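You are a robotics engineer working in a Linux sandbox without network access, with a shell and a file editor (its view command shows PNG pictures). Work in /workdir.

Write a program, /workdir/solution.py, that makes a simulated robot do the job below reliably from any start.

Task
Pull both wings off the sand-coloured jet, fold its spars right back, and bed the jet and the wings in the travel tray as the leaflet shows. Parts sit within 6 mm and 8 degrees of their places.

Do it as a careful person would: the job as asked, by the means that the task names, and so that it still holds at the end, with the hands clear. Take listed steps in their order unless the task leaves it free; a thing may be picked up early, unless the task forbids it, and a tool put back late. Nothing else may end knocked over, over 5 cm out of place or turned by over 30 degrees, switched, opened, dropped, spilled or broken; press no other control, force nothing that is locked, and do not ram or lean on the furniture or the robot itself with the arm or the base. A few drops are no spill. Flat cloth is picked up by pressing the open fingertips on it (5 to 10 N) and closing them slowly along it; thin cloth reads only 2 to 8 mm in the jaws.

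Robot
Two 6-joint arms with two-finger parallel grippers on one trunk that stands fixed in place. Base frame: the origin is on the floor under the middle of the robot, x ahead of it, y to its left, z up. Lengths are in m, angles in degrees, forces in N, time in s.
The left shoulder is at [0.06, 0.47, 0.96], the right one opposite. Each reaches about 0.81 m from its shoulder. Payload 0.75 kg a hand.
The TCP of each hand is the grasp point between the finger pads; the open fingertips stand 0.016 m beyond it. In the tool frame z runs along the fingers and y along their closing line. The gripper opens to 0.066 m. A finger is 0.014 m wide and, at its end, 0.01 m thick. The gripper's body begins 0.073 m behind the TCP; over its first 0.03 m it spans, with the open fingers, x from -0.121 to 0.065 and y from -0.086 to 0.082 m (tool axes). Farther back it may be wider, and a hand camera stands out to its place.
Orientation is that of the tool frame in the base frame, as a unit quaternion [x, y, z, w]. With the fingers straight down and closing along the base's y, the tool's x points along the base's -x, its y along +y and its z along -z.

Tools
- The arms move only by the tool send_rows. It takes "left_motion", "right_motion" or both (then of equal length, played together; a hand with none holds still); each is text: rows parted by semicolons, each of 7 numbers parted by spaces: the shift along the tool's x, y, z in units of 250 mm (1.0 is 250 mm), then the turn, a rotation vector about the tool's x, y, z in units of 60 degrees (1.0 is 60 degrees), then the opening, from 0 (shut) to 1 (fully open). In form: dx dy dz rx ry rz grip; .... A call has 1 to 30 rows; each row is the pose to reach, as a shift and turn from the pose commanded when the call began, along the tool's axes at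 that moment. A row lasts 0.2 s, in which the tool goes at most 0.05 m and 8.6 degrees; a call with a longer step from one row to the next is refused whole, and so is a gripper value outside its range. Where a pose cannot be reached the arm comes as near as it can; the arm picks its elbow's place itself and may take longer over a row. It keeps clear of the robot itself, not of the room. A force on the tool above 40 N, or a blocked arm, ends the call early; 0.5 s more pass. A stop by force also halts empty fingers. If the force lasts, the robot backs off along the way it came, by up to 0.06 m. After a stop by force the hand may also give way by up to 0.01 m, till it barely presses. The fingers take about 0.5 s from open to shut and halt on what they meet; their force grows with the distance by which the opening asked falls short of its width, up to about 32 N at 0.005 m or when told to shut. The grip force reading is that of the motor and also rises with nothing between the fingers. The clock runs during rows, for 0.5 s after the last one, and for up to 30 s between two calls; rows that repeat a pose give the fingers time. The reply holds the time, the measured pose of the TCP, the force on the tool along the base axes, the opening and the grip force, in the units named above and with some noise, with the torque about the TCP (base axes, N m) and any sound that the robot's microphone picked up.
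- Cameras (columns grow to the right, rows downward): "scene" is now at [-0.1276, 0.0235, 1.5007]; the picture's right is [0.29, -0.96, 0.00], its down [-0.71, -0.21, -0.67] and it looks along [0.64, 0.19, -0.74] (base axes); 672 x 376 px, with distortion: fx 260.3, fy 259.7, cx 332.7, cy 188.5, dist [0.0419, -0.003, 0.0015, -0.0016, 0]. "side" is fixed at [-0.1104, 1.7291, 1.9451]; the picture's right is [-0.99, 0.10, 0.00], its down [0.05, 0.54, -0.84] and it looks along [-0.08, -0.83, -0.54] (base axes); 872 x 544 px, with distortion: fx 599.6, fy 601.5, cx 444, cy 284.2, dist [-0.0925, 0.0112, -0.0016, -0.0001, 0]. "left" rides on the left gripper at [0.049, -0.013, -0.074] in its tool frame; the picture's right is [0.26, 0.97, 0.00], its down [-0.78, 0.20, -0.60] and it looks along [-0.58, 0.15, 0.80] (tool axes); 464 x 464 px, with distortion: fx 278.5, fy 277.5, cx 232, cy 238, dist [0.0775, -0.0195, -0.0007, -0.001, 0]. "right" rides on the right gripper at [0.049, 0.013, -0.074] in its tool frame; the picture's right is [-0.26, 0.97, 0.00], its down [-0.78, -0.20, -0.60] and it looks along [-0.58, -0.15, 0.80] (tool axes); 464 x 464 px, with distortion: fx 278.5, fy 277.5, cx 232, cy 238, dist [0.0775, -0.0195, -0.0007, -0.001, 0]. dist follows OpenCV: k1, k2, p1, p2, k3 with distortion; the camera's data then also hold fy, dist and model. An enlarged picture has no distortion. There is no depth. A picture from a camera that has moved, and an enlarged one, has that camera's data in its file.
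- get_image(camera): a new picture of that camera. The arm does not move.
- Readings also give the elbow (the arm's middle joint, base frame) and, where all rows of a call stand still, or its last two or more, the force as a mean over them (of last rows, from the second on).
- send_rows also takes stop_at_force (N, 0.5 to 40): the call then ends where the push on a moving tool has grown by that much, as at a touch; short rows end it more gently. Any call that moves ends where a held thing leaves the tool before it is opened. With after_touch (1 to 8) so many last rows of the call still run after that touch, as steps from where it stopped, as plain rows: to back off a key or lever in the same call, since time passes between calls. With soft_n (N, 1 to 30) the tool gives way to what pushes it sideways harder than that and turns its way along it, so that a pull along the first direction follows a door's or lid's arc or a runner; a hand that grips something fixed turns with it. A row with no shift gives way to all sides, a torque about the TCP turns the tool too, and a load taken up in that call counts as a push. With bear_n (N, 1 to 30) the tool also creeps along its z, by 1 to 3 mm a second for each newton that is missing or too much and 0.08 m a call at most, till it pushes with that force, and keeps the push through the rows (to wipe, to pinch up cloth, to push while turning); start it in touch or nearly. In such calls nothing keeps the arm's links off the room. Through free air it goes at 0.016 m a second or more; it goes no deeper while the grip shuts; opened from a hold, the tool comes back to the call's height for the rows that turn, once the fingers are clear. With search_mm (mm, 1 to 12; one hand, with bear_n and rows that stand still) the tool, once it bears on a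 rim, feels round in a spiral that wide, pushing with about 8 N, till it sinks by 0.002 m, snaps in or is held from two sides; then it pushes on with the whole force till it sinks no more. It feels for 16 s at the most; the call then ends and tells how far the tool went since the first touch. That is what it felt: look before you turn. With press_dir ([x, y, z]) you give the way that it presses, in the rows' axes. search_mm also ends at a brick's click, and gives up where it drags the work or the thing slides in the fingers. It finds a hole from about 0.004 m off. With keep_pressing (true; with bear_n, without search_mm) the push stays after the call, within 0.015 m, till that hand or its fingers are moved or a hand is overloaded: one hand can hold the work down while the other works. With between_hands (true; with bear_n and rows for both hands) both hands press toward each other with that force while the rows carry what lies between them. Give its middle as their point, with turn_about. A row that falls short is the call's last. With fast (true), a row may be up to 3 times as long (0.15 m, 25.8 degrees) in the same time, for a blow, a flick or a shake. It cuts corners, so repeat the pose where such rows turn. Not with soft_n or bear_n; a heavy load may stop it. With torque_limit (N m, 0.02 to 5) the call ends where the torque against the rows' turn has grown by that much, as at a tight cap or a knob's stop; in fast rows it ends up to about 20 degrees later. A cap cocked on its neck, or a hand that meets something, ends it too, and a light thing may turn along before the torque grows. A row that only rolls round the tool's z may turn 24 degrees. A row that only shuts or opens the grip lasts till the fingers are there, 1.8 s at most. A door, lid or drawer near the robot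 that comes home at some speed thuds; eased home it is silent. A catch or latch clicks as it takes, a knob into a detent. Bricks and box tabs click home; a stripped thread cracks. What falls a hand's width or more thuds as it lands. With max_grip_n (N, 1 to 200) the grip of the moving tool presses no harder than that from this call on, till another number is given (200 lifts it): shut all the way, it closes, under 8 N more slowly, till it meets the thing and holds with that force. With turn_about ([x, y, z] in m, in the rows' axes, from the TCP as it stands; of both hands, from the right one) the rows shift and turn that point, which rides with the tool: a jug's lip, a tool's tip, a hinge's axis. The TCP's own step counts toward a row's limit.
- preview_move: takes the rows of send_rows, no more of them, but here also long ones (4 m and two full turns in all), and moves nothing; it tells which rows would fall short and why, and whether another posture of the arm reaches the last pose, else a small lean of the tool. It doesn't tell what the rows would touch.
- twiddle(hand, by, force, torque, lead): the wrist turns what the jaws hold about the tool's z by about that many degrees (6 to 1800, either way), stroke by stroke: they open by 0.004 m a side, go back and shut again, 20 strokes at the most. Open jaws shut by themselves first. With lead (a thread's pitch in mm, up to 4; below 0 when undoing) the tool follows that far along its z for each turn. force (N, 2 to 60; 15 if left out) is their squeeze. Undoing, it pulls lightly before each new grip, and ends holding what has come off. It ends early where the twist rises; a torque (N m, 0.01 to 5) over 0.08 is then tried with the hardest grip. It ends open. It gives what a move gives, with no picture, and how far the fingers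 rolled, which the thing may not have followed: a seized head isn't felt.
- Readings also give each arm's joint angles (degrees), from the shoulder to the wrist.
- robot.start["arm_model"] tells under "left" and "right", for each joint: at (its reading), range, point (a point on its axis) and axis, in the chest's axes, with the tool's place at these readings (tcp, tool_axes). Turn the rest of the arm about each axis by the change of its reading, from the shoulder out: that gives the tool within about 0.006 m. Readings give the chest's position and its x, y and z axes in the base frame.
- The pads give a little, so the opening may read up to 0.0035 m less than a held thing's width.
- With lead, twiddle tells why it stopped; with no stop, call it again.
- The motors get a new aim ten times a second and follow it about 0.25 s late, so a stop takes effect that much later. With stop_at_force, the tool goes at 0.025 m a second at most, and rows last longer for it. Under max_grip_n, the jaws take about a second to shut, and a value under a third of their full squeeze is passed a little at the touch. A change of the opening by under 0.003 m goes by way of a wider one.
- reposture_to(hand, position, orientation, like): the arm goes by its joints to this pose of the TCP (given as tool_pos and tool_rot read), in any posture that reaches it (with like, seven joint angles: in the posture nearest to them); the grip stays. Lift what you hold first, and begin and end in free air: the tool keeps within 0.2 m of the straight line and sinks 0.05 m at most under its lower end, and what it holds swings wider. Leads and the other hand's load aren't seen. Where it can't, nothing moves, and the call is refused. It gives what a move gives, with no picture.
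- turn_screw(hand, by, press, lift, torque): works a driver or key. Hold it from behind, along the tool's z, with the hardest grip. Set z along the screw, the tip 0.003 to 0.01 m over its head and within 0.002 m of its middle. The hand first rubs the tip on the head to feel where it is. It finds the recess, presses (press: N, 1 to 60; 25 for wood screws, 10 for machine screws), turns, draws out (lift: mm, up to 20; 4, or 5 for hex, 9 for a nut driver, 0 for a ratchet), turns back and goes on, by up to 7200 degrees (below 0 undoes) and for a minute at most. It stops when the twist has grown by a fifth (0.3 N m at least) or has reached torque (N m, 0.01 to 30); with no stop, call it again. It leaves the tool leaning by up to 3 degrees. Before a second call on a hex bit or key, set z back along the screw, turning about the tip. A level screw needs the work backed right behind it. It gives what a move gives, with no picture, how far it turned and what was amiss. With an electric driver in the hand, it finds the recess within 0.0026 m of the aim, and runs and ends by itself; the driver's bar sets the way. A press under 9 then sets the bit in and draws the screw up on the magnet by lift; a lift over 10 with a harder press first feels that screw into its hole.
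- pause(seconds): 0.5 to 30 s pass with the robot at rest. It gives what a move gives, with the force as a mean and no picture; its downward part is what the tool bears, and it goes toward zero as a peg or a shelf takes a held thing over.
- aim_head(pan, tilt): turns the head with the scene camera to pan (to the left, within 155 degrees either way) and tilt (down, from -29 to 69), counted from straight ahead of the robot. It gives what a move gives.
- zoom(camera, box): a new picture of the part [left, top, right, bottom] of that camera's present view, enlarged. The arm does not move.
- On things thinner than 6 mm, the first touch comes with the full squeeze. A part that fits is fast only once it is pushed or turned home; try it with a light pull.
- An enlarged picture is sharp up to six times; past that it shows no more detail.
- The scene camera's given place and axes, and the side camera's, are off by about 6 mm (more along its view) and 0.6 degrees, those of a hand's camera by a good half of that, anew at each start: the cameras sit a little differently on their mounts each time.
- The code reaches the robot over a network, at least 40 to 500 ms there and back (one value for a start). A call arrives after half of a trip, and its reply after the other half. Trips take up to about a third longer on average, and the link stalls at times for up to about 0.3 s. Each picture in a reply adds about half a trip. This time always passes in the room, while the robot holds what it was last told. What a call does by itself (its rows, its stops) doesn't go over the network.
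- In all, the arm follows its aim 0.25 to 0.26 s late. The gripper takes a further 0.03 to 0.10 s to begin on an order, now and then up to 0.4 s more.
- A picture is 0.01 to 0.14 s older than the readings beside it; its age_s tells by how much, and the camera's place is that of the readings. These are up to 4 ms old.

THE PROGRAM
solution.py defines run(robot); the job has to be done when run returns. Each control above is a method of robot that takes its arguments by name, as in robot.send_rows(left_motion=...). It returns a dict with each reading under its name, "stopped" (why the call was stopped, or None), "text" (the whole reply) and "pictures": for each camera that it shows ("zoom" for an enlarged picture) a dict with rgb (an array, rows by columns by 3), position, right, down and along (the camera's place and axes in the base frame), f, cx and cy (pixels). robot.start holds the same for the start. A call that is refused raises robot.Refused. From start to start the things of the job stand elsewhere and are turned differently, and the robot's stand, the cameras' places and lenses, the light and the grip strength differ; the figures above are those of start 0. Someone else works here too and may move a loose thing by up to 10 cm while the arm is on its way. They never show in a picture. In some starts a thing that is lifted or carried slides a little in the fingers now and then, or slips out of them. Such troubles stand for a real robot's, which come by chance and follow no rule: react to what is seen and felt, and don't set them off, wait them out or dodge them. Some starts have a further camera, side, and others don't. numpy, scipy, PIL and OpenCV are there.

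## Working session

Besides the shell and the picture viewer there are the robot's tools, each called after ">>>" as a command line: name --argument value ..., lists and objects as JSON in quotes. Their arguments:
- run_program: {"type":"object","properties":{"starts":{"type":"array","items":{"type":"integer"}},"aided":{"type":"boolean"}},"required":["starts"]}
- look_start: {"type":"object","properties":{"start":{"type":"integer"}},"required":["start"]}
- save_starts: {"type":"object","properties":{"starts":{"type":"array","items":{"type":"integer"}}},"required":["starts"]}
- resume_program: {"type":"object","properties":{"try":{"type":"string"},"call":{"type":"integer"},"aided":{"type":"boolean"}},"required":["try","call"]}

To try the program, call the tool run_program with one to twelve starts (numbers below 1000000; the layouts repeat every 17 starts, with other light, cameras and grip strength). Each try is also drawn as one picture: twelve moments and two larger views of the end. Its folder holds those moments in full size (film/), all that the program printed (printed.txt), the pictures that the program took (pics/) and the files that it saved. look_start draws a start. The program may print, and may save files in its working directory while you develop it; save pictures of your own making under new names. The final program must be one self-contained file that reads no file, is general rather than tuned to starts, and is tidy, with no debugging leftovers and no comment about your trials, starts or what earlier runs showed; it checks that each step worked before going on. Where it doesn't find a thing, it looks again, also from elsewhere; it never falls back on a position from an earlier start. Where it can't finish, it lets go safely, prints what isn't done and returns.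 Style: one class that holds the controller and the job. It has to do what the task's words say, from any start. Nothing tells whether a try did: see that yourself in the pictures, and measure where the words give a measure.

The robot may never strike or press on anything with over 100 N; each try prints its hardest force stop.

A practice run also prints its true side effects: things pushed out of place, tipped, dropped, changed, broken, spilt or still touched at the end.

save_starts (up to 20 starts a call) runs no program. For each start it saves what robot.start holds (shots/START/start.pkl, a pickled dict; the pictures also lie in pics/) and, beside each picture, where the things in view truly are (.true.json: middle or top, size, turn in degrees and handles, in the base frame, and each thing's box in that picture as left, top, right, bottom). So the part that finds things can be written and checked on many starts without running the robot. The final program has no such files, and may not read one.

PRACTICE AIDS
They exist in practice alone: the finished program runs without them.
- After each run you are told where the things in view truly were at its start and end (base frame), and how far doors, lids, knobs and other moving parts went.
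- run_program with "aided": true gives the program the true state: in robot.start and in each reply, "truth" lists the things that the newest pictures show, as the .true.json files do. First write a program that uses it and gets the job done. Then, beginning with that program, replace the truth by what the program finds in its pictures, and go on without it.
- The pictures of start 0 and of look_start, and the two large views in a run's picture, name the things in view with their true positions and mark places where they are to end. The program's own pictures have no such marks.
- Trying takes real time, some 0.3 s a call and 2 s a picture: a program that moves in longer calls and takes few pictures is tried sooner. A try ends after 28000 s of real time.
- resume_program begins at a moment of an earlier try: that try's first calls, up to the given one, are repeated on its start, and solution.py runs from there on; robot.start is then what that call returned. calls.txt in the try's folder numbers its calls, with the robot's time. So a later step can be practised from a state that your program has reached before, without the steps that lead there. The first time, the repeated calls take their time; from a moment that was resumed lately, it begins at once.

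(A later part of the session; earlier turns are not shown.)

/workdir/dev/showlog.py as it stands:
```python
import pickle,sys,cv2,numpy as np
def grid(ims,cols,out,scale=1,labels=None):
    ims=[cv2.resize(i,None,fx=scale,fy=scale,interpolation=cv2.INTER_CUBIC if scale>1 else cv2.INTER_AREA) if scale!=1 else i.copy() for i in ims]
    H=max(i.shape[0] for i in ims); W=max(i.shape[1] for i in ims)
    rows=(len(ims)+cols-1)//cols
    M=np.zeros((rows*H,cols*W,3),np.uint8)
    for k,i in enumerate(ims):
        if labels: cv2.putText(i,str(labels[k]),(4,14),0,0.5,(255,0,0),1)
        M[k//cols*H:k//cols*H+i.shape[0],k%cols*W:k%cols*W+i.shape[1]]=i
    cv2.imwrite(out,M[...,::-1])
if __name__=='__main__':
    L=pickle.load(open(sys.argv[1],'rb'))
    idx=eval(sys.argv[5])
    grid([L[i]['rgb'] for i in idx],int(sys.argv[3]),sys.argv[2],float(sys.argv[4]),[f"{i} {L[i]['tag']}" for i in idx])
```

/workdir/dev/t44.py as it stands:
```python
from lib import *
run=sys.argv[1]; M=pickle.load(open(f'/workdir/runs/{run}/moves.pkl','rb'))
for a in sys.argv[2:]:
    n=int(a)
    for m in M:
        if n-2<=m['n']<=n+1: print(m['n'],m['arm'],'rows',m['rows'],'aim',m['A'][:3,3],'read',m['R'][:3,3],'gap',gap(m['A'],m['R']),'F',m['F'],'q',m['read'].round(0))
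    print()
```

```bash
cd /workdir && cut -c1-185 runs/026_start11/res.txt | grep -v " view " | grep -v "= tray" | sed -n 4,135p
```

```text
[ 34   112s] SURVEY .
[ 44   149s]     = jet [-37.4 265.4  -0.4] h33.7 t0.1 | err [ 0.7  0.4 -0.4] dh-0.3 tt0
[ 44   149s]     = port wing [-109.3  168.9    2.8] h0.9 t0.1 | err [ 0.7  0.9 -0.2] dh-0.1 tt0 level1 sc0.88 w3.92
[ 44   149s]     = starboard wing [130.5 170.2  45.2] h0.2 t3.1 | err [0.5 1.2 1.2] dh0.2 tt3 level0 sc0.82 w3.32
[ 44   149s]     = spars {-1: np.float64(0.0), 1: np.float64(0.0)} [0.0, 0.0] ['the port spar is not folded', 'the starboard spar is not folded', 'the jet is not in its bed', 'the port 
[ 44   149s] TAKE_OFF starboard wing
[ 44   149s]   !! NoWay no way was found to move the starboard wing
[ 44   149s] BRING_JET_NEARER starboard wing
[ 44   149s]   plan jet left (0, -1, -20, 1) -> [-60. 280.   0.] h120 t0 0.3s
[ 44   149s]   PICK left jet (0, -1, -20, 1)
[ 47   170s]     follow 0.96 n84 step[-0.1  0.5 -0.1 -0.3  0.1 -0.1] jet [-37.4 265.9  -0.5] h33.6 t0.4 | err [ 0.8  1.1 -0.5] dh-0.4 tt0
[ 48   172s]     settle [ 12.2 130.3  95.6] x1 miss [ 0.5  0.6 -1.1  0.4  0.2  0.2] F[ 2.  -2.  -0.2]
[ 49   172s]     follow 0.94 n60 step[-0.3  0.1 -0.  -0.   0.1  0.1] jet [-37.7 265.9  -0.5] h33.7 t0.5 | err [ 0.6  1.2 -0.5] dh-0.3 tt0
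[ 51   177s]     settle [ 18.9 125.4  74. ] x2 miss [ 0.7 -0.6  0.1 -0.  -0.1 -0. ] F[ 2.1 -1.4  0.1]
[ 54   183s]     settle [ 22.4 122.7  62.9] x3 miss [ 0.1 -0.5  0.7 -0.1 -0.1 -0.3] F[ 2.9 -1.8 -0.5]
[ 55   184s]     jaws 0.0 -> 1.8 gf 32.9 tool [ 22.  122.6  63.3] F[-1.7  1.1  0.1]
[ 55   184s]   SET_JET_DOWN left .
[ 55   184s]     LIFT left 20
[ 57   187s]       follow 0.96 n32 step[-4.2 -0.5 13.2  0.5  0.9  0.6] jet [-41.9 265.5  12.7] h34.3 t1.3 | err [ 1.2  1.3 -1.3] dh-0.7 tt2
[ 59   189s]     follow 0.94 n32 step[ 2.3  0.8  2.9  0.  -0.8 -0.2] jet [-39.6 266.3  15.6] h34.2 t0.5 | err [ 0.8  1.1 -1.4] dh0.2 tt1
[ 61   194s]     follow 0.99 n35 step[-47.2  24.7   2.    0.3   0.4  34.4] jet [-86.8 290.9  17.6] h68.6 t0.9 | err [ 1.   0.9 -0.5] dh-0.4 tt1
[ 63   198s]     follow 0.99 n34 step[ 3.2 -7.5  2.6  0.2 -0.4 34.4] jet [-83.6 283.5  20.2] h103.0 t0.5 | err [0.8 1.6 0.2] dh0.0 tt0
[ 65   202s]     follow 0.98 n34 step[22.  -4.7 -1.3  0.1 -0.1 17.2] jet [-61.6 278.8  18.9] h120.3 t0.3 | err [ 0.7  1.9 -0.1] dh0.3 tt0
[ 68   208s]     settle [ 87.  330.1  68.3] x3 miss [-0.  -0.3 -0.8 -0.   0.2  0. ] F[ 2.5 -1.9 -1.9]
[ 69   210s]     RELEASE left 60
[ 70   212s]       jaws 21.8 -> 22.0 gf 0.0 tool [ 88.7 329.3  66. ] F[ 2.4 -1.3 -0.1]
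[ 72   216s] SURVEY .
[ 82   251s]     = jet [-60.7 279.1  -0.1] h120.3 t0.1 | err [ 0.3  2.2 -0.1] dh0.3 tt0
[ 82   251s]     = starboard wing [ 32.5 444.2  42.4] h85.2 t5.3 | err [0.5 1.2 0.4] dh0.2 tt5 level0 sc0.87 w4.33
[ 82   251s]     = port wing [-109.2  168.9    2.8] h0.9 t0.1 | err [ 0.8  0.9 -0.2] dh-0.1 tt0 level1 sc0.94 w3.20
[ 82   251s]     = spars {-1: np.float64(0.5), 1: np.float64(0.0)} [0.0, 0.2] ['the port spar is not folded', 'the starboard spar is not folded', 'the jet is not in its bed', 'the port 
[ 82   251s] TAKE_OFF starboard wing
[ 82   251s]   plan starboard wing left (1, 5, 0, 1) -> [ 22.6 461.4  59.1] h85 t5 0.5s
[ 82   251s]   PICK left starboard wing (1, 5, 0, 1)
[ 86   269s]     follow 0.85 n107 step[ 0.   0.2 -0.4 -0.2 -0.6  0. ] starboard wing [ 32.5 444.3  42. ] h85.1 t5.8 | err [ 0.5  1.3 -0. ] dh0.1 tt5
[ 87   272s]     settle [ 39.5 452.2  88.5] x1 miss [-1.3 -0.5 -1.1  0.1  0.3 -0.3] F[ 0.6 -0.5 -0.1]
[ 88   272s]     follow 0.84 n106 step[ 0.  -0.   0.1  0.1 -1.  -0.1] starboard wing [ 32.6 444.3  42.1] h85.0 t6.4 | err [0.6 1.3 0.1] dh-0.0 tt5
[ 89   275s]     settle [ 40.6 450.3  65.9] x1 miss [-0.3 -0.2  0.5  0.   0.1  0. ] F[ 0.7 -0.5 -0.7]
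[ 92   280s]     settle [ 41.5 449.4  54. ] x3 miss [ 0.4 -0.4 -0.9  0.1 -0.1  0. ] F[ 1.1  0.1 -0.3]
[ 93   282s]     jaws 0.0 -> 40.3 gf 17.9 tool [ 41.6 448.5  53.4] F[-2.7  0.1 -0.5]
[ 94   282s]   follow 0.72 n84 step[-0.9 -0.6  3.1 -1.8  0.6  0.8] starboard wing [ 31.6 443.8  45.2] h85.8 t7.5 | err [0.6 0.8 3.2] dh-0.2 tt4
[ 96   286s]   follow 0.66 n77 step[-9.5 16.6 15.6  2.9 -2.1  0.9] starboard wing [ 22.1 460.4  60.7] h86.6 t7.1 | err [0.1 0.4 3.7] dh0.6 tt3
[ 96   286s]   LIFT left 25
[ 98   289s]     follow 0.64 n78 step[-1.6  0.1 23.5  3.9 -2.8  0.4] starboard wing [ 20.6 460.5  84.2] h87.0 t9.1 | err [0.6 0.5 4.2] dh1.0 tt8
[ 98   289s]   LAY_ASIDE starboard wing
[ 98   289s]     !! NoWay no way was found to move the starboard wing
[ 98   289s] RECOVER
[ 99   300s]   RELEASE left
[100   301s]     jaws 46.7 -> 46.5 gf 0.0 tool [ 34.9 468.2  20.3] F[ 0.6 -0.2  2.8]
[102   306s] SURVEY .
[113   345s]     = jet [-63.4 292.9   0.2] h116.9 t0.2 | err [0.6 2.  0.2] dh-0.1 tt0
[113   345s]     = starboard wing [ 13.  473.1  -2. ] h71.6 t7.5 | err [0.  1.1 1. ] dh-0.4 tt7 level0 sc0.84 w6.51
[113   345s]     = port wing [-108.9  169.     2.5] h0.9 t0.1 | err [ 1.1  1.  -0.5] dh-0.1 tt0 level1 sc0.95 w2.85
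[113   345s]     = spars {-1: np.float64(0.0), 1: np.float64(0.0)} [0.0, 0.2] ['the port spar is not folded', 'the starboard spar is not folded', 'the jet is not in its bed', 'the port 
[113   345s] FOLD -1
[117   366s]   follow 0.95 n164 step[ 0.2  0.1  0.1 -0.2  0.  -0. ] jet [-63.2 293.    0.3] h116.8 t0.3 | err [0.8 2.2 0.3] dh-0.2 tt0
[118   370s]   jaws 0.0 -> 0.0 gf 11.1 tool [-13.1 217.7 125.2] F[ 0.3 -1.4 -0.7]
[119   372s]   settle [ -0.3 209.8  74.4] x1 miss [-1.2 -0.1  0.1  0.   0.1 -0. ] F[ 1.1 -0.2  0.6]
[120   375s]   settle [ -0.3 209.8  56.4] x1 miss [-0.4  1.2 -0.9  0.1  0.2  0. ] F[ 1.2 -1.2  0. ]
[122   383s] SURVEY .
[134   424s]     = jet [-63.4 292.9   0.2] h116.9 t0.2 | err [0.6 2.  0.2] dh-0.1 tt0
[134   424s]     = starboard wing [ 12.9 473.4  -2. ] h71.8 t7.5 | err [-0.1  1.4  1. ] dh-0.2 tt7 level0 sc0.84 w6.51
[134   424s]     = port wing [-108.9  169.     2.5] h0.9 t0.1 | err [ 1.1  1.  -0.5] dh-0.1 tt0 level1 sc0.95 w2.85
[134   424s]     = spars {-1: np.float64(46.5), 1: np.float64(0.0)} [46.1, 0.2] ['the starboard spar is not folded', 'the jet is not in its bed', 'the port wing is not in its bed', 'the
[134   424s] FOLD 1
[136   433s]   follow 0.93 n142 step[-0.2  0.3 -0.1  0.2  0.   0.2] jet [-63.6 293.1   0.1] h117.0 t0.0 | err [0.4 2.1 0.1] dh0.0 tt0
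[137   436s]   jaws 0.0 -> 0.0 gf 9.4 tool [-94.2 395.9 127.5] F[-1.4 -0.1  0.1]
[138   439s]   settle [-94.5 396.1  74.2] x1 miss [ 0.4 -0.1  1.1  0.1 -0.1 -0.2] F[ 0.3 -0.7  0.1]
[139   442s]   settle [-94.5 396.1  56.2] x1 miss [-0.7 -0.1 -0.3  0.1  0.   0.1] F[-0.3 -0.1 -0.1]
[141   450s] SURVEY .
[152   488s]     = jet [-63.  293.1   0.3] h115.5 t0.2 | err [-0.   1.3  0.3] dh0.5 tt0
[152   488s]     = starboard wing [ 12.7 473.4  -2. ] h72.0 t7.7 | err [-0.3  1.4  1. ] dh-0.0 tt7 level0 sc0.84 w6.35
[152   488s]     = port wing [-108.9  169.     2.5] h0.9 t0.1 | err [ 1.1  1.  -0.5] dh-0.1 tt0 level1 sc0.95 w2.85
[152   488s]     = spars {-1: np.float64(46.5), 1: np.float64(48.5)} [46.1, 48.0] ['the jet is not in its bed', 'the port wing is not in its bed', 'the starboard wing is not in its bed'
[152   488s] STOW jet
[152   488s]   plan jet left (0, 1, 20, 1) -> [-80. 300.   0.] h-45 t0 0.4s
[152   488s]   PICK left jet (0, 1, 20, 1)
[155   505s]     follow 0.92 n71 step[ 0.5  0.  -0.2 -0.2  0.4 -0. ] jet [-62.6 293.2   0.1] h115.5 t0.6 | err [0.8 1.5 0.1] dh0.5 tt0
[157   509s]     settle [ 67.3 393.3  93. ] x2 miss [-0.3 -0.4 -1.3 -0.  -0.  -0.1] F[-3.2  0.6 -0.5]
[158   509s]     follow 0.80 n32 step[ 0.9  0.2  0.2  0.  -0.4  0.1] jet [-61.7 293.4   0.4] h115.6 t0.4 | err [1.3 1.7 0.4] dh0.6 tt0
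[162   518s]     settle [ 61.4 387.7  72.8] x4 miss [ 0.7 -0.2 -0.2 -0.  -0.2  0.2] F[ 3.3 -1.3 -0.7]
[163   520s]     settle [ 58.3 384.6  61.6] x1 miss [-0.8 -0.4  0.2  0.1  0.2 -0.3] F[-4.2  0.6  0.2]
[164   521s]     jaws 0.0 -> 1.8 gf 33.8 tool [ 57.8 385.6  61.4] F[5.7 0.2 1.1]
[164   521s]   SET_JET_DOWN left .
[164   521s]     LIFT left 20
[166   524s]       follow 0.73 n23 step[ 1.2  0.8 20.2 -0.4  1.9  0.4] jet [-60.5 294.2  20.6] h116.1 t2.1 | err [ 1.2  1.9 -3.4] dh0.1 tt5
[168   526s]     follow 0.72 n22 step[-1.5 -0.3 -0.   0.9 -2.  -0.2] jet [-62.1 293.9  20.6] h115.9 t0.1 | err [ 1.9  1.8 -2.4] dh-0.1 tt2
[170   530s]     follow 0.79 n31 step[-79.7  39.6   0.6  -0.    0.6 -35.7] jet [-141.8  333.5   21.2] h80.2 t0.5 | err [ 1.6  1.3 -2.8] dh0.2 tt3
   STOPPED 171 send_rows stopped in row 14 (left hand): the force on the tool passed its limit at 40 N (the readings are from after the stop); the commanded pose is now the measured one
[171   534s]     HALT left ['stopped in row 14 (left hand): the force on the tool passed its limit at 40 N (the readings are from after the stop); the commanded pose is now the measured
[171   534s]     !! Trouble the left arm halted: stopped in row 14 (left hand): the force on the tool passed its limit at 40 N (the readings are from after the stop); the commanded pose
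[171   534s] RECOVER
[172   537s]   RELEASE left
[173   538s]     jaws 21.9 -> 21.9 gf 0.2 tool [ -4.1 312.8  91.5] F[ 0.5 -0.3 -0.5]
[175   543s] SURVEY .
[186   585s]     = jet [-128.7  369.    -3.7] h54.4 t3.9 | err [0.6 1.  0.2] dh0.4 tt4
[186   585s]     = starboard wing [ 12.8 473.1  -2.2] h72.5 t7.8 | err [-0.2  1.1  0.8] dh-0.5 tt7 level0 sc0.87 w6.87
[186   585s]     = port wing [-108.9  169.     2.5] h0.9 t0.1 | err [ 1.1  1.  -0.5] dh-0.1 tt0 level1 sc0.95 w2.85
[186   585s]     = spars {-1: np.float64(46.5), 1: np.float64(48.5)} [45.8, 48.0] ['the jet is not in its bed', 'the port wing is not in its bed', 'the starboard wing is not in its bed'
[186   585s] STOW jet
[186   585s]   plan jet left (0, -1, 20, 1) -> [ 60. 160.   0.] h-75 t0 0.4s
[186   585s]   PICK left jet (0, -1, 20, 1)
[189   597s]     follow 0.94 n87 step[ 0.3  0.4 -0.2 -0.  -0.1 -0.1] jet [-128.4  369.3   -3.9] h54.4 t4.0 | err [ 0.8  1.4 -0.1] dh0.4 tt4
[191   602s]     settle [-24.3 252.7 101.4] x2 miss [-1.   0.9 -2.8 -0.   0.3 -0.1] F[-1.5  1.1 -1.2]
[192   602s]     follow 0.93 n71 step[ 0.2 -0.5  0.1 -0.2 -0.   0. ] jet [-128.2  368.8   -3.8] h54.4 t4.1 | err [1.  1.  0.1] dh0.4 tt4
[194   607s]     settle [-27.7 258.5  80.1] x2 miss [ 0.4 -0.3 -0.1 -0.1 -0.1  0.1] F[-3.2  0.4 -0.4]
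[196   611s]     settle [-29.5 261.6  68.6] x2 miss [-0.4 -0.4 -0.7 -0.1  0.1 -0.2] F[-3.   1.3 -1. ]
[197   612s]     jaws 0.0 -> 2.2 gf 33.0 tool [-29.8 261.4  68.3] F[-3.1  2.  -0.1]
[197   612s]   SET_JET_DOWN left .
[197   612s]     LIFT left 20
[199   615s]       follow 0.89 n56 step[-3.  -0.1 16.6  0.7  2.8  0.9] jet [-131.2  368.7   12.8] h55.4 t1.8 | err [ 0.3  3.2 -4.2] dh-0.6 tt1
[201   617s]     follow 0.91 n56 step[ 2.6 -1.9 10.2  2.   0.7 -0.8] jet [-128.6  366.8   23. ] h54.6 t0.3 | err [ 0.5  2.6 -3. ] dh-0.4 tt2
[203   622s]     follow 0.92 n62 step[ 62.9   9.9  -6.3   0.6  -0.4 -35.4] jet [-65.8 376.7  16.7] h19.2 t0.9 | err [-0.2  0.1  0.7] dh0.2 tt1
[205   626s]     follow 0.93 n66 step[ 71.4 -44.   -2.   -0.7   1.3 -35.2] jet [  5.6 332.7  14.7] h-16.0 t0.6 | err [-1.9  0.6  0.7] dh-0.0 tt1
[207   631s]     follow 0.92 n66 step[ 46.  -94.7  -2.8  -0.3   0.6 -35.6] jet [ 51.6 238.   11.9] h-51.6 t1.1 | err [-2.5  0.8  0.9] dh0.4 tt2
[209   635s]     follow 0.91 n58 step[  5.  -77.8   2.7  -0.1   0.  -23.4] jet [ 56.7 160.2  14.6] h-75.0 t1.1 | err [-2.6  0.7  1.6] dh-0.0 tt2
[212   642s]     settle [-86.7 152.   73. ] x3 miss [-0.5  1.  -0.1  0.4  0.2  0. ] F[-2.8  3.5 -2.3]
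[213   644s]     RELEASE left 60
[214   645s]       jaws 22.2 -> 22.1 gf 0.1 tool [-86.2 152.   70.3] F[ 0.  -1.4 -0.7]
[216   650s] SURVEY .
[228   696s]     = jet [ 63.6 158.   -1.1] h-74.7 t0.1 | err [ 0.5  1.  -1.1] dh0.3 tt0
[228   696s]     = starboard wing [ 12.4 472.6  -2. ] h73.8 t7.4 | err [0.4 1.6 1. ] dh-0.2 tt7 level0 sc0.85 w6.81
[228   696s]     = port wing [-109.   168.9    2.5] h0.9 t0.0 | err [ 1.   0.9 -0.5] dh-0.1 tt0 level1 sc0.85 w1.18
[228   696s]     = spars {-1: np.float64(46.0), 1: np.float64(48.0)} [46.0, 47.8] ['the jet is not in its bed', 'the port wing is not in its bed', 'the starboard wing is not in its bed'
[228   696s] STOW jet
[228   696s]   plan jet right (0, 1, 35, -1) -> [ -19.7 -214.9    7. ] h-0 t0 0.4s
[231   718s]   PICK right jet (0, 1, 35, -1)
[234   726s]     follow 0.91 n146 step[-1.2 -0.3  0.4 -0.1  0.2 -0. ] jet [ 62.4 157.7  -0.7] h-74.7 t0.1 | err [-0.6  0.7 -0.7] dh0.3 tt0
[235   728s]     settle [-89.1  81.6  89. ] x1 miss [ 1.4 -1.3  0.9 -0.2 -0.1 -0.2] F[ 0.2 -0.8 -2.1]
[236   728s]     follow 0.89 n83 step[ 0.3 -1.  -0.2  0.1 -0.2 -0. ] jet [ 62.7 156.7  -0.8] h-74.8 t0.1 | err [-0.4 -0.3 -0.8] dh0.2 tt0
[237   731s]     settle [-76.9  86.4  69.6] x1 miss [ 1.2 -0.5 -0.4 -0.1  0.1  0. ] F[ 0.6 -0.9 -1.7]
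[239   735s]     settle [-70.6  89.5  59.9] x2 miss [ 0.3 -0.1  0.5 -0.3 -0.   0. ] F[ 1.  -0.2  0.6]
```

```bash
cd /workdir/dev; python3 t44.py 026_start11 171; grep -n "40 N\|passed its limit" ../runs/*/res.txt ../runs/*/printed.txt | cut -c1-120; cut -c1-185 ../runs/026_start16/res.txt | grep -v " view " | grep -v "= tray" | sed -n 4,150p
```

```text
169 left rows 16 aim [519.03 285.26 854.1 ] read [515.1 287.2 839. ] gap [ -3.93   1.94 -15.1    0.7    1.81   0.03] F [ 3.  -0.7 -3.2] q [-16.  49.  59. -15.  91. -10.]
171 left rows 16 aim [503.9 264.  858.4] read [503.9 264.  858.4] gap [0. 0. 0. 0. 0. 0.] F [ 4.3 -2.   0.1] q [-22.  43.  64.  -7.  87.   5.]
172 left rows 8 aim [508.33 262.03 847.94] read [503.4 261.2 842.3] gap [-4.93 -0.83 -5.64 -0.18  1.06 -2.68] F [-2.6  0.9 -2.4] q [-22.  44.  65.  -7.  84.   8.]

../runs/022_start8/res.txt:85:   STOPPED 112 send_rows stopped in row 1 (left hand): the force on the tool passed its li
../runs/026_start11/res.txt:132:   STOPPED 171 send_rows stopped in row 14 (left hand): the force on the tool passed its
../runs/026_start11/res.txt:133:[171   534s]     HALT left ['stopped in row 14 (left hand): the force on the tool passed
../runs/026_start11/res.txt:134:[171   534s]     !! Trouble the left arm halted: stopped in row 14 (left hand): the forc
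../runs/012_start16/printed.txt:32:   STOPPED send_rows stopped in row 2 (left hand): the force on the tool passed its l
../runs/015_start22/printed.txt:1:   STOPPED send_rows stopped in row 1 (left hand): the force on the tool passed its li
../runs/026_start11/printed.txt:4:  171 set_jet_down Trouble the left arm halted: stopped in row 14 (left hand): the for
../runs/026_start11/printed.txt:5:Trying again: the left arm halted: stopped in row 14 (left hand): the force on the too
[ 34   103s] SURVEY .
[ 38   109s]     = jet [  9.7 224.6  -0. ] h-0.0 t0.0 | err [-0.3 -0.4 -0. ] dh-0.0 tt0
[ 38   109s]     = port wing [-110.6  169.7   47.3] h-0.2 t0.0 | err [-0.6  0.7  0.3] dh-0.2 tt0 level1 sc0.92 w6.34
[ 38   109s]     = starboard wing [129.8 169.8  47.4] h0.2 t0.0 | err [-0.2  0.8  0.4] dh0.2 tt0 level1 sc0.88 w5.96
[ 38   109s]     = spars {-1: np.float64(1.0), 1: np.float64(1.0)} [0.0, None] ['the port spar is not folded', 'the starboard spar is not folded', 'the jet is not in its bed', 'the port
[ 38   109s] TAKE_OFF starboard wing
[ 38   109s]   plan starboard wing left (1, -30, 40, 1) -> [202.4 155.1  47.4] h0 t0 0.5s
[ 38   109s]   PICK left starboard wing (1, -30, 40, 1)
[ 40   119s]     follow 0.91 n134 step[-0.2  0.1  0.1  0.  -0.  -0.1] starboard wing [129.7 169.9  47.5] h0.1 t0.0 | err [-0.3  0.9  0.5] dh0.1 tt0
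[ 41   122s]     settle [ 67.6 174.2  85.3] x1 miss [-1.5  1.8 -0.8  0.2  0.3  0. ] F[0.3 0.5 0.1]
[ 42   122s]     follow 0.90 n132 step[-0.4  0.3 -0.  -0.1  0.  -0. ] starboard wing [129.3 170.2  47.5] h0.1 t0.1 | err [-0.7  1.2  0.5] dh0.1 tt0
[ 46   130s]     settle [ 81.7 171.6  67.7] x4 miss [-1.2 -1.2 -1.2  0.1  0.3 -0.1] F[-0.9  0.  -0.5]
[ 50   137s]     settle [ 89.2 170.   58.5] x4 miss [-1.6 -0.8 -0.8  0.2  0.3 -0.2] F[-0.7  0.9 -0.5]
[ 51   138s]     jaws 0.0 -> 53.6 gf 19.4 tool [ 87.7 169.1  57.9] F[-1.3  2.1 -0.2]
[ 52   138s]   follow 0.85 n115 step[-0.1  0.1  1.   0.3  0.1  0.2] starboard wing [129.1 170.3  48.5] h0.3 t0.2 | err [-0.9  1.3  1.5] dh0.3 tt0
[ 54   143s]   follow 0.81 n121 step[ 71.1 -14.4  -1.7   0.5   0.5   0.2] starboard wing [200.3 155.9  46.7] h0.5 t0.9 | err [-0.7  0.9  2.7] dh-0.5 tt1
[ 54   143s]   LIFT left 25
[ 56   146s]     follow 0.81 n121 step[-1.2  0.9 25.8  0.   0.1  0.1] starboard wing [199.1 156.8  72.5] h0.6 t1.0 | err [-0.9  0.8  2.5] dh-0.4 tt1
[ 56   146s]   LAY_ASIDE starboard wing
[ 56   146s]     plan starboard wing left (1, -30, 40, 1) -> [-60.  380.    2.5] h45 t0 0.7s
[ 56   146s]     SET_WING_DOWN left .
   STOPPED 57 send_rows stopped in row 16 (left hand): the held thing left the tool; the commanded pose is now the measured one
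[ 57   151s]       HALT left ['stopped in row 16 (left hand): the held thing left the tool; the commanded pose is now the measured one'] [-3.1  2.1  0.5]
[ 57   151s]       !! Trouble the left arm halted: stopped in row 16 (left hand): the held thing left the tool; the commanded pose is now the measured one
[ 57   151s] RECOVER
   STOPPED 58 send_rows stopped in row 20 (left hand): the force on the tool changed by as much as was asked; the commanded pose now lies on the row's line, as far along as the tool got
[ 58   156s]   HALT left ["stopped in row 20 (left hand): the force on the tool changed by as much as was asked; the commanded pose now lies on the row's line, as far along as the tool 
[ 58   156s]   RELEASE left
[ 59   158s]     jaws 20.0 -> 20.1 gf 0.0 tool [-16.8 291.1  62.1] F[-0.6 -0.5 -1.3]
[ 61   162s] SURVEY .
[ 78   223s]     = jet [ 18.4 213.9  -0.4] h-2.2 t0.2 | err [ 0.2 -0.2 -0.4] dh-0.2 tt0
[ 78   223s]     = starboard wing [103.1 317.3   2.8] h33.2 t0.0 | err [ 1.1  1.3 -0.2] dh0.2 tt0 level1 sc0.86 w6.25
[ 78   223s]     = port wing [-104.6  164.2   46.6] h-2.2 t0.1 | err [-0.6  0.2 -0.4] dh-0.2 tt0 level1 sc0.92 w6.13
[ 78   223s]     = spars {-1: np.float64(1.0), 1: np.float64(0.0)} [0.0, 0.0] ['the port spar is not folded', 'the starboard spar is not folded', 'the jet is not in its bed', 'the port 
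[ 78   223s] TAKE_OFF port wing
[ 78   223s]   plan port wing left (-1, -8, 0, -1) -> [-177.6  152.    46.6] h-2 t0 0.3s
[ 78   223s]   PICK left port wing (-1, -8, 0, -1)
[ 80   232s]     follow 0.93 n136 step[-0.5  0.2  0.1 -0.  -0.1  0.1] port wing [-105.1  164.5   46.6] h-2.1 t0.2 | err [-1.1  0.5 -0.4] dh-0.1 tt0
[ 81   235s]     settle [-97.6 157.4  93.1] x1 miss [ 0.9 -0.1  0.3  0.  -0.2 -0.1] F[-3.6  3.1 -0.4]
[ 82   235s]     follow 0.93 n136 step[-0.  -0.  -0.  -0.1 -0.   0. ] port wing [-105.1  164.4   46.6] h-2.1 t0.3 | err [-1.1  0.4 -0.4] dh-0.1 tt0
[ 83   237s]     settle [-97.5 157.4  70.2] x1 miss [-0.4  0.2  0.7  0.1  0.1 -0.1] F[-0.1  1.3  0.2]
[ 84   239s]     settle [-97.5 157.4  58.2] x1 miss [ 0.5  0.3 -0.3  0.1 -0.1 -0.2] F[ 0.   0.3 -0.1]
[ 85   241s]     jaws 0.0 -> 44.8 gf 18.7 tool [-96.9 157.7  57.9] F[ 0.7 -1.3 -0.1]
[ 86   241s]   follow 0.91 n125 step[-0.1  2.2  0.1 -0.7 -0.1 -0.5] port wing [-105.2  166.6   46.7] h-2.6 t0.9 | err [-1.2  0.6 -0.3] dh0.4 tt0
[ 88   246s]   follow 0.86 n117 step[-73.4 -11.5  -2.9  -0.2  -1.8  -0.7] port wing [-178.6  155.1   43.9] h-3.3 t2.4 | err [-0.6  1.1 -1.1] dh-0.3 tt2
[ 88   246s]   LIFT left 25
[ 90   249s]     follow 0.85 n116 step[-1.2  2.  22.4 -0.   0.1 -0.2] port wing [-179.8  157.1   66.3] h-3.5 t2.3 | err [-0.8  1.1 -0.7] dh-0.5 tt2
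[ 90   249s]   LAY_ASIDE port wing
[ 90   249s]     plan port wing left (-1, -8, 0, -1) -> [-60.  380.    2.5] h60 t0 0.5s
[ 90   249s]     SET_WING_DOWN left .
[ 92   256s]       follow 0.83 n113 step[117.8 226.5 -20.8  -0.1   2.5  63.6] port wing [-62.  383.6  45.5] h60.1 t0.2 | err [0.  1.6 0.5] dh0.1 tt2
[ 93   258s]       settle [-48.2 385.8  26. ] x1 miss [-0.4  0.7  0.8  0.1  0.1  0. ] F[-1.1 -1.3  0.6]
[ 94   260s]       settle [-48.2 385.8  16.9] x1 miss [ 0.8  0.3  0.1  0.  -0.1  0.1] F[-1.1  0.2 -0.1]
[ 94   260s]       RELEASE left
[ 95   261s]         jaws 51.9 -> 52.1 gf 0.1 tool [-47.8 386.4  17.4] F[-1.9  0.7  0.9]
[ 99   266s]       follow 0.85 n242 step[-0.   1.9 -1.3  0.3  0.3  0.7] port wing [-59.2 382.2   4.2] h60.8 t0.4 | err [-0.2  2.2  1.2] dh-0.2 tt0
[ 99   266s] SURVEY .
[104   276s]     = jet [ 19.6 215.2  -1.1] h-3.6 t0.1 | err [ 1.5  0.1 -1.1] dh0.4 tt0
[104   276s]     = port wing [-57.8 382.5   2.5] h60.5 t0.1 | err [ 1.2  2.5 -0.5] dh-0.5 tt0 level1 sc0.94 w2.88
[104   276s]     = starboard wing [104.  317.3   2.5] h33.1 t0.1 | err [ 2.   1.3 -0.5] dh0.1 tt0 level1 sc0.90 w1.43
[104   276s]     = spars {-1: np.float64(0.0), 1: np.float64(0.0)} [0.0, 0.0] ['the port spar is not folded', 'the starboard spar is not folded', 'the jet is not in its bed', 'the port 
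[104   276s] FOLD -1
[107   286s]   follow 0.88 n112 step[-1.9 -0.5  0.4 -0.3  0.3 -0.2] jet [ 17.7 214.6  -0.6] h-3.7 t0.3 | err [-0.1 -0.1 -0.6] dh0.3 tt0
[108   289s]   jaws 0.0 -> 0.1 gf 7.7 tool [-89.1 197.3 125.6] F[ 0.6 -0.8 -0.6]
[109   292s]   settle [-88.9 198.5  73.9] x1 miss [ 0.6 -0.3  0.3  0.1  0.1  0.2] F[ 0.3 -1.4 -0.3]
[111   296s]   settle [-88.9 198.5  55.9] x2 miss [ 0.2  0.  -0.1 -0.  -0.2 -0. ] F[ 0.5 -0.8 -0.9]
[113   303s] SURVEY .
[118   313s]     = jet [ 19.5 214.9  -1.1] h-3.1 t0.1 | err [ 1.5 -0.1 -1.1] dh-0.1 tt0
[118   313s]     = port wing [-57.8 382.5   2.5] h60.5 t0.1 | err [ 1.2  2.5 -0.5] dh-0.5 tt0 level1 sc0.94 w2.87
[118   313s]     = starboard wing [104.  317.3   2.5] h33.1 t0.1 | err [ 2.   1.3 -0.5] dh0.1 tt0 level1 sc0.90 w1.44
[118   313s]     = spars {-1: np.float64(48.0), 1: np.float64(0.0)} [48.0, 0.0] ['the starboard spar is not folded', 'the jet is not in its bed', 'the port wing is not in its bed', 'the
[118   313s] FOLD 1
[121   325s]   follow 0.95 n185 step[-1.7 -0.5  0.4 -0.3 -0.1  0. ] jet [ 17.8 214.4  -0.6] h-3.1 t0.2 | err [-0.3 -0.4 -0.6] dh-0.1 tt0
[122   328s]   jaws 0.0 -> 0.0 gf 6.5 tool [ 91.1 201.5 117.7] F[-0.4 -0.4 -0.3]
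[124   333s]   settle [116.4 191.5  72.3] x2 miss [ 0.9 -0.3  0.3 -0.  -0.3  0.3] F[ 4.5 -1.9 -0.2]
[126   337s]   settle [116.4 191.5  54.3] x2 miss [ 0.2  0.1  1.3  0.1 -0.3  0. ] F[ 4.8 -2.5 -0.3]
[128   344s] SURVEY .
[133   355s]     = jet [ 19.5 214.9  -1.1] h-3.1 t0.1 | err [ 1.5 -0.1 -1.1] dh-0.1 tt0
[133   355s]     = port wing [-57.8 382.5   2.5] h60.5 t0.1 | err [ 1.2  2.5 -0.5] dh-0.5 tt0 level1 sc0.94 w2.88
[133   355s]     = starboard wing [104.  317.3   2.5] h33.1 t0.1 | err [ 2.   1.3 -0.5] dh0.1 tt0 level1 sc0.90 w1.45
[133   355s]     = spars {-1: np.float64(48.0), 1: np.float64(44.5)} [48.0, 44.4] ['the starboard spar is not folded', 'the jet is not in its bed', 'the port wing is not in its bed', 't
[133   355s] FOLD 1
[136   367s]   follow 0.92 n144 step[-1.8 -0.5  0.2 -0.2 -0.1  0. ] jet [ 17.8 214.5  -0.9] h-3.0 t0.2 | err [-0.3 -0.4 -0.9] dh-0.0 tt0
[137   371s]   jaws 0.0 -> 0.3 gf 6.3 tool [ 93.  166.1 118.8] F[-2.2  1.2 -1.1]
[140   377s]   settle [116.6 151.1  72.1] x3 miss [ 0.3  1.4 -1.9  0.1 -0.1 -0.1] F[ 5.6 -3.1 -2. ]
[143   383s]   settle [116.6 151.1  54.1] x3 miss [ 0.1 -0.1  1.8  0.2  0.1 -0.2] F[-5.1  3.2 -0.5]
[145   389s] SURVEY .
[150   400s]     = jet [ 19.5 214.9  -1.1] h-3.1 t0.1 | err [ 1.5 -0.1 -1.1] dh-0.1 tt0
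[150   400s]     = port wing [-57.8 382.5   2.5] h60.5 t0.1 | err [ 1.2  2.5 -0.5] dh-0.5 tt0 level1 sc0.94 w2.87
[150   400s]     = starboard wing [104.  317.3   2.5] h33.1 t0.1 | err [ 2.   1.3 -0.5] dh0.1 tt0 level1 sc0.90 w1.44
[150   400s]     = spars {-1: np.float64(48.0), 1: np.float64(48.0)} [48.0, 48.0] ['the jet is not in its bed', 'the port wing is not in its bed', 'the starboard wing is not in its bed'
[150   400s] STOW jet
[150   400s]   plan jet right (0, -1, 45, 1) -> [ -19.5 -215.1    7. ] h-0 t0 0.2s
[150   400s]   PICK right jet (0, -1, 45, 1)
[152   409s]     follow 0.97 n99 step[-2.2 -0.2  0.5 -0.4  0.1  0.3] jet [ 17.3 214.7  -0.6] h-2.8 t0.3 | err [-0.6 -0.  -0.6] dh0.2 tt0
[154   414s]     settle [-23.9  44.9  85.2] x2 miss [-17.2  16.8   4.1   0.4  -0.3   2.1] F[-0.5  1.   3.1]
[155   414s]     follow FAILED jet [ 17.3 214.7  -0.6] h-2.8 t0.3 | err [-10.6 -33.  -25.6] dh0.2 tt16
[155   414s]     !! Trouble the jet is not where it should be
[155   414s] RECOVER
[155   414s]   RELEASE right
[156   416s]     jaws 33.1 -> 33.0 gf 0.0 tool [-41.5  61.9  89.2] F[0.2 1.3 1. ]
[158   420s] SURVEY .
[163   429s]     = jet [ 29.7 268.6  -0.8] h-1.9 t0.1 | err [ 1.7  0.5 -0.8] dh0.1 tt0
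[163   429s]     = port wing [-57.8 382.6   2.5] h60.5 t0.1 | err [ 1.2  2.6 -0.5] dh-0.5 tt0 level1 sc0.94 w2.87
[163   429s]     = starboard wing [103.7 317.3   2.5] h33.0 t0.0 | err [ 1.7  1.3 -0.5] dh0.0 tt0 level1 sc0.87 w0.71
[163   429s]     = spars {-1: np.float64(48.0), 1: np.float64(48.0)} [48.0, 48.0] ['the jet is not in its bed', 'the port wing is not in its bed', 'the starboard wing is not in its bed'
[163   429s] STOW jet
[163   429s]   plan jet left (0, -1, 0, 1) -> [-20.  80.   0.] h-75 t0 0.2s
[163   429s]   PICK left jet (0, -1, 0, 1)
[165   441s]     follow 0.93 n78 step[-1.1 -0.   0.3  0.  -0.4  0.1] jet [ 28.6 268.5  -0.5] h-1.9 t0.5 | err [ 0.2  0.5 -0.5] dh0.1 tt0
[166   443s]     settle [-11.5 121.6  95.6] x1 miss [ 0.  -0.3 -2.7  0.2  0.2 -0.1] F[ 2.7 -1.5 -1.2]
[167   443s]     follow 0.92 n62 step[ 0.1 -0.4  0.2 -0.2 -0.1 -0.1] jet [ 28.7 268.2  -0.3] h-2.0 t0.6 | err [ 0.2  0.3 -0.3] dh0.0 tt0
[168   446s]     settle [ -8.6 121.6  73.5] x1 miss [-0.   0.1 -0.2  0.1  0.2  0.1] F[-3.6  4.1 -0.3]
[172   453s]     settle [ -6.9 121.5  61.6] x4 miss [ 0.5 -0.7 -0.7  0.  -0.1 -0.1] F[-0.1  0.2 -0.3]
[173   454s]     jaws 0.0 -> 1.9 gf 33.8 tool [ -6.6 120.7  61. ] F[ 1.1 -1.9  0.7]
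[173   454s]   SET_JET_DOWN left .
[173   454s]     LIFT left 20
[175   457s]       follow 0.89 n24 step[-1.2  2.2 15.9  0.5 -0.7  1.1] jet [ 27.5 270.4  15.6] h-0.9 t1.3 | err [ 0.4  1.1 -3.5] dh0.1 tt3
[177   459s]     follow 0.87 n25 step[-1.2  1.2  1.   0.5  2.  -1.3] jet [ 26.3 271.7  16.6] h-2.2 t1.2 | err [-0.1 -0.1 -3.4] dh-0.2 tt2
[179   463s]     follow 0.88 n25 step[  0.8 -65.6   1.4  -0.8   0.1 -33.3] jet [ 27. 206.  18.] h-35.5 t0.6 | err [ 0.4 -0.4 -4. ] dh-0.5 tt1
[181   468s]     follow 0.85 n25 step[ -36.1 -106.2    0.4   -2.6   -0.5  -33.6] jet [-9.  99.9 18.4] h-69.1 t2.0 | err [-0.7  2.6 11.3] dh0.9 tt4
[183   470s]     follow 0.87 n24 step[-10.4 -14.7   0.9   1.5  -0.2  -6. ] jet [-19.5  85.1  19.2] h-75.1 t0.5 | err [-0.3  1.5 11.2] dh0.9 tt5
[186   476s]     settle [-168.4   70.8   66.4] x3 miss [ 0.1 -1.   0.4 -0.  -0.1 -0.2] F[-2.4  2.3  1. ]
[187   478s]     RELEASE left 60
[188   480s]       jaws 21.9 -> 21.5 gf 0.1 tool [-169.1   68.9   64.5] F[-1.1  1.7  0.5]
[190   484s] SURVEY .
[195   494s]     = jet [-15.6  78.6  -1.1] h-75.4 t0.2 | err [ 0.2  0.5 -1.1] dh-0.4 tt0
[195   494s]     = port wing [-57.8 382.6   2.5] h60.5 t0.1 | err [ 1.2  2.6 -0.5] dh-0.5 tt0 level1 sc0.94 w2.88
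[195   494s]     = starboard wing [103.9 317.3   2.5] h33.1 t0.0 | err [ 1.9  1.3 -0.5] dh0.1 tt0 level1 sc0.91 w2.87
[195   494s]     = spars {-1: np.float64(48.0), 1: np.float64(48.0)} [47.8, 48.0] ['the jet is not in its bed', 'the port wing is not in its bed', 'the starboard wing is not in its bed'
[195   494s] STOW jet
[195   494s]   plan jet right (0, 1, 35, -1) -> [ -19.5 -215.     7. ] h-0 t0 0.3s
[195   494s]   PICK right jet (0, 1, 35, -1)
[197   504s]     follow 0.90 n129 step[-0.5 -0.3  0.4 -0.3 -0.1 -0.2] jet [-16.1  78.2  -0.8] h-75.5 t0.3 | err [-0.3  0.4 -0.8] dh-0.5 tt0
[199   508s]     settle [-169.     4.5   88.5] x2 miss [ 0.9 -1.7 -4.4 -0.6  0.2 -0.3] F[-0.5 -0.2 -0.3]
[200   508s]     follow 0.86 n48 step[ 0.2 -0.4  0.   0.2  0.1 -0. ] jet [-16.   77.9  -0.8] h-75.5 t0.1 | err [-0.1 -0.1 -0.8] dh-0.5 tt0
[204   516s]     settle [-156.5    9.6   69.9] x4 miss [-0.9 -0.7 -0.3 -0.1  0.1  0. ] F[ 1.3  3.2 -1.2]
[208   523s]     settle [-150.2   12.5   60.1] x4 miss [ 0.3  1.3  1.6  0.1 -0.3  0.3] F[ 1.7  3.3 -0.3]
[209   524s]     jaws 0.0 -> 1.8 gf 33.6 tool [-149.8   13.4   61.4] F[ 0.8  2.2 -0.4]
[209   524s]   SET_JET_DOWN right .
[209   524s]     LIFT right 20
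[211   526s]       follow 0.87 n26 step[ 0.1 -2.8 11.2 -0.6 -0.2 -0.1] jet [-15.8  75.1  10.5] h-75.7 t0.7 | err [ 0.9 -2.3 -1.5] dh-0.7 tt1
[214   529s]     follow 0.95 n249 step[-1.9  0.3 30.8  0.2  0.4  0.6] jet [-17.7  75.4  41.2] h-75.0 t0.5 | err [ 0.4 -0.2 -0.8] dh-0.0 tt0
[217   533s]     follow 0.93 n285 step[ 21.1 -57.5  -2.7   0.3   1.1  24.7] jet [ 3.4 17.9 38.5] h-50.3 t1.1 | err [ 1.3 -0.7 -0.5] dh-0.3 tt1
[220   538s]     follow 0.94 n284 step[ -6.8 -95.8   4.9  -0.4  -0.4  25.2] jet [ -3.4 -77.9  43.4] h-25.1 t1.1 | err [ 0.8 -0.9  0.4] dh-0.1 tt1
[223   543s]     follow 0.92 n291 step[ -18.9 -143.9   -0.3    0.4    0.6   25.2] jet [ -22.3 -221.8   43.1] h0.1 t1.0 | err [ 1.  -2.   1.1] dh0.1 tt1
[224   543s]     HOVER right . 14 1.5
```

```bash
cd /workdir/dev; cat > t45.py <<'E'
from lib import *
run=sys.argv[1]; M=pickle.load(open(f'/workdir/runs/{run}/moves.pkl','rb'))
a,b=map(int,sys.argv[2:4])
for m in M:
    if a<=m['n']<=b: print(m['n'],m['arm'],'rows',m['rows'],'aim',m['aim'].round(1),'read-aim',(m['read']-m['aim']).round(2),'F',m['F'])
E
python3 t45.py 026_start16 149 158; python3 t45.py 026_start0 153 172; grep -n "^\[15[0-6] " ../runs/026_start16/res.txt | cut -c1-200
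```

```text
151 right rows 30 aim [39.8 43.9 70.1 50.4 39.6 96.7] read-aim [ 2.6   0.71  0.99  1.14 -0.15 -0.74] F [ 2.9  3.2 -0.1]
153 right rows 7 aim [ 41.9  52.1  59.9  47.1  39.9 101.9] read-aim [ 2.19  0.48  0.08  1.01 -0.03 -0.66] F [1.3 0.6 4.9]
154 right rows 5 aim [ 41.2  52.4  60.1  46.7  39.9 102.1] read-aim [ 2.79  0.88 -0.22  0.47  0.09 -0.29] F [-0.5  1.   3.1]
156 right rows 2 aim [ 41.2  52.4  60.1  46.7  39.9 102.1] read-aim [ 2.73  0.86 -0.28  0.49  0.36 -0.19] F [0.2 1.3 1. ]
157 right rows 7 aim [ 42.   50.   62.7  47.6  39.9 100.8] read-aim [ 2.49  0.88 -0.39  0.46  0.31  0.24] F [2.5 2.4 0.5]
158 right rows 7 aim [40.4 44.  69.7 49.2 40.3 98. ] read-aim [ 2.45  0.41  0.83  1.1  -0.03 -0.67] F [-0.4  0.3  1.3]
154 left rows 41 aim [ 27.6 -24.4 115.9   1.9  90.3  27.5] read-aim [-0.    0.72  0.1  -0.02  0.11  0.  ] F [ 0.7 -1.   0.9]
157 right rows 31 aim [ 37.3  48.9  51.8  31.1  68.1 104.4] read-aim [ 2.23  1.28 -0.47 -0.64  0.68  0.58] F [ 2.   1.7 -0.9]
159 right rows 7 aim [ 39.1  54.2  49.1  32.3  65.1 104.5] read-aim [ 2.08  0.95 -0.44 -0.7   0.75  0.54] F [-5.6 -3.8 -1.2]
160 right rows 5 aim [ 38.4  54.3  49.4  32.5  64.9 104.3] read-aim [ 1.96  1.2  -0.32 -0.53  0.42  0.23] F [ 0.1  0.4 -0.8]
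162 right rows 7 aim [ 38.9  57.6  46.7  32.9  63.9 104.8] read-aim [ 1.8   1.29 -0.32 -0.79  0.3   0.56] F [-1.1 -0.6 -0.2]
163 right rows 5 aim [ 38.9  57.6  46.8  33.   63.9 104.7] read-aim [ 2.06  1.28 -0.4  -0.53  0.47  0.09] F [ 2.1  2.5 -0.4]
164 right rows 5 aim [ 38.6  57.6  46.9  33.   63.9 104.8] read-aim [ 1.97  1.29 -0.6  -0.64  0.52  0.5 ] F [-4.6 -3.9  0. ]
165 right rows 5 aim [ 38.6  57.5  47.   33.   63.8 104.7] read-aim [ 1.92  1.27 -0.13 -0.73  0.03  0.39] F [-2.2 -1.1 -0.4]
166 right rows 7 aim [ 39.2  59.4  45.2  33.   63.5 105.1] read-aim [ 1.9   1.67 -0.77 -0.49  0.44  0.29] F [ 1.7  0.7 -1.7]
167 right rows 5 aim [ 39.2  59.2  45.4  33.   63.4 105.1] read-aim [ 1.78  1.84 -0.37 -0.49  0.22  0.06] F [-0.9 -1.6 -2.1]
168 right rows 5 aim [ 39.2  59.   45.4  33.   63.5 105.1] read-aim [ 1.78  1.51 -1.01 -0.69  0.72  0.76] F [-1.3 -2.6 -1.6]
169 right rows 5 aim [ 39.2  59.1  45.5  33.   63.5 105. ] read-aim [ 1.81  1.72 -1.29 -0.48  0.74  0.41] F [ 4.6  4.3 -0.6]
170 right rows 2 aim [ 39.2  59.1  45.5  33.   63.5 105. ] read-aim [ 1.68  1.72 -1.3  -0.86  0.83  1.01] F [2.9 1.9 1.3]
172 right rows 25 aim [30.8 51.4 62.4 36.6 62.4 91.3] read-aim [-0.04  0.06 -0.08  0.13  0.12 -0.18] F [-1.9 -1.6  1.8]
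121:[150   400s]     = tray [ -19.5 -215.1   -0. ] h-0.2 t0.1 | err [ 1.5 -0.1  0.5] dh-0.2 tt0
122:[150   400s]     = jet [ 19.5 214.9  -1.1] h-3.1 t0.1 | err [ 1.5 -0.1 -1.1] dh-0.1 tt0
123:[150   400s]     = port wing [-57.8 382.5   2.5] h60.5 t0.1 | err [ 1.2  2.5 -0.5] dh-0.5 tt0 level1 sc0.94 w2.87
124:[150   400s]     = starboard wing [104.  317.3   2.5] h33.1 t0.1 | err [ 2.   1.3 -0.5] dh0.1 tt0 level1 sc0.90 w1.44
125:[150   400s]     = spars {-1: np.float64(48.0), 1: np.float64(48.0)} [48.0, 48.0] ['the jet is not in its bed', 'the port wing is not in its bed', 'the starboard wing is not in its bed']
126:[150   400s] STOW jet
127:[150   400s]   plan jet right (0, -1, 45, 1) -> [ -19.5 -215.1    7. ] h-0 t0 0.2s
128:[150   400s]   PICK right jet (0, -1, 45, 1)
129:[152   409s]     view 43 right ok 0.79 n151 [-0.9  0.9  0.6  0.1 -0.2  0.2]
130:[152   409s]     follow 0.97 n99 step[-2.2 -0.2  0.5 -0.4  0.1  0.3] jet [ 17.3 214.7  -0.6] h-2.8 t0.3 | err [-0.6 -0.  -0.6] dh0.2 tt0
131:[154   414s]     settle [-23.9  44.9  85.2] x2 miss [-17.2  16.8   4.1   0.4  -0.3   2.1] F[-0.5  1.   3.1]
132:[155   414s]     view 44 right ok 0.69 n106 [-0.4  0.6 -0.3  0.   0.  -0.1]
133:[155   414s]     follow FAILED jet [ 17.3 214.7  -0.6] h-2.8 t0.3 | err [-10.6 -33.  -25.6] dh0.2 tt16
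134:[155   414s]     !! Trouble the jet is not where it should be
135:[155   414s] RECOVER
136:[155   414s]   RELEASE right
137:[156   416s]     jaws 33.1 -> 33.0 gf 0.0 tool [-41.5  61.9  89.2] F[0.2 1.3 1. ]
```

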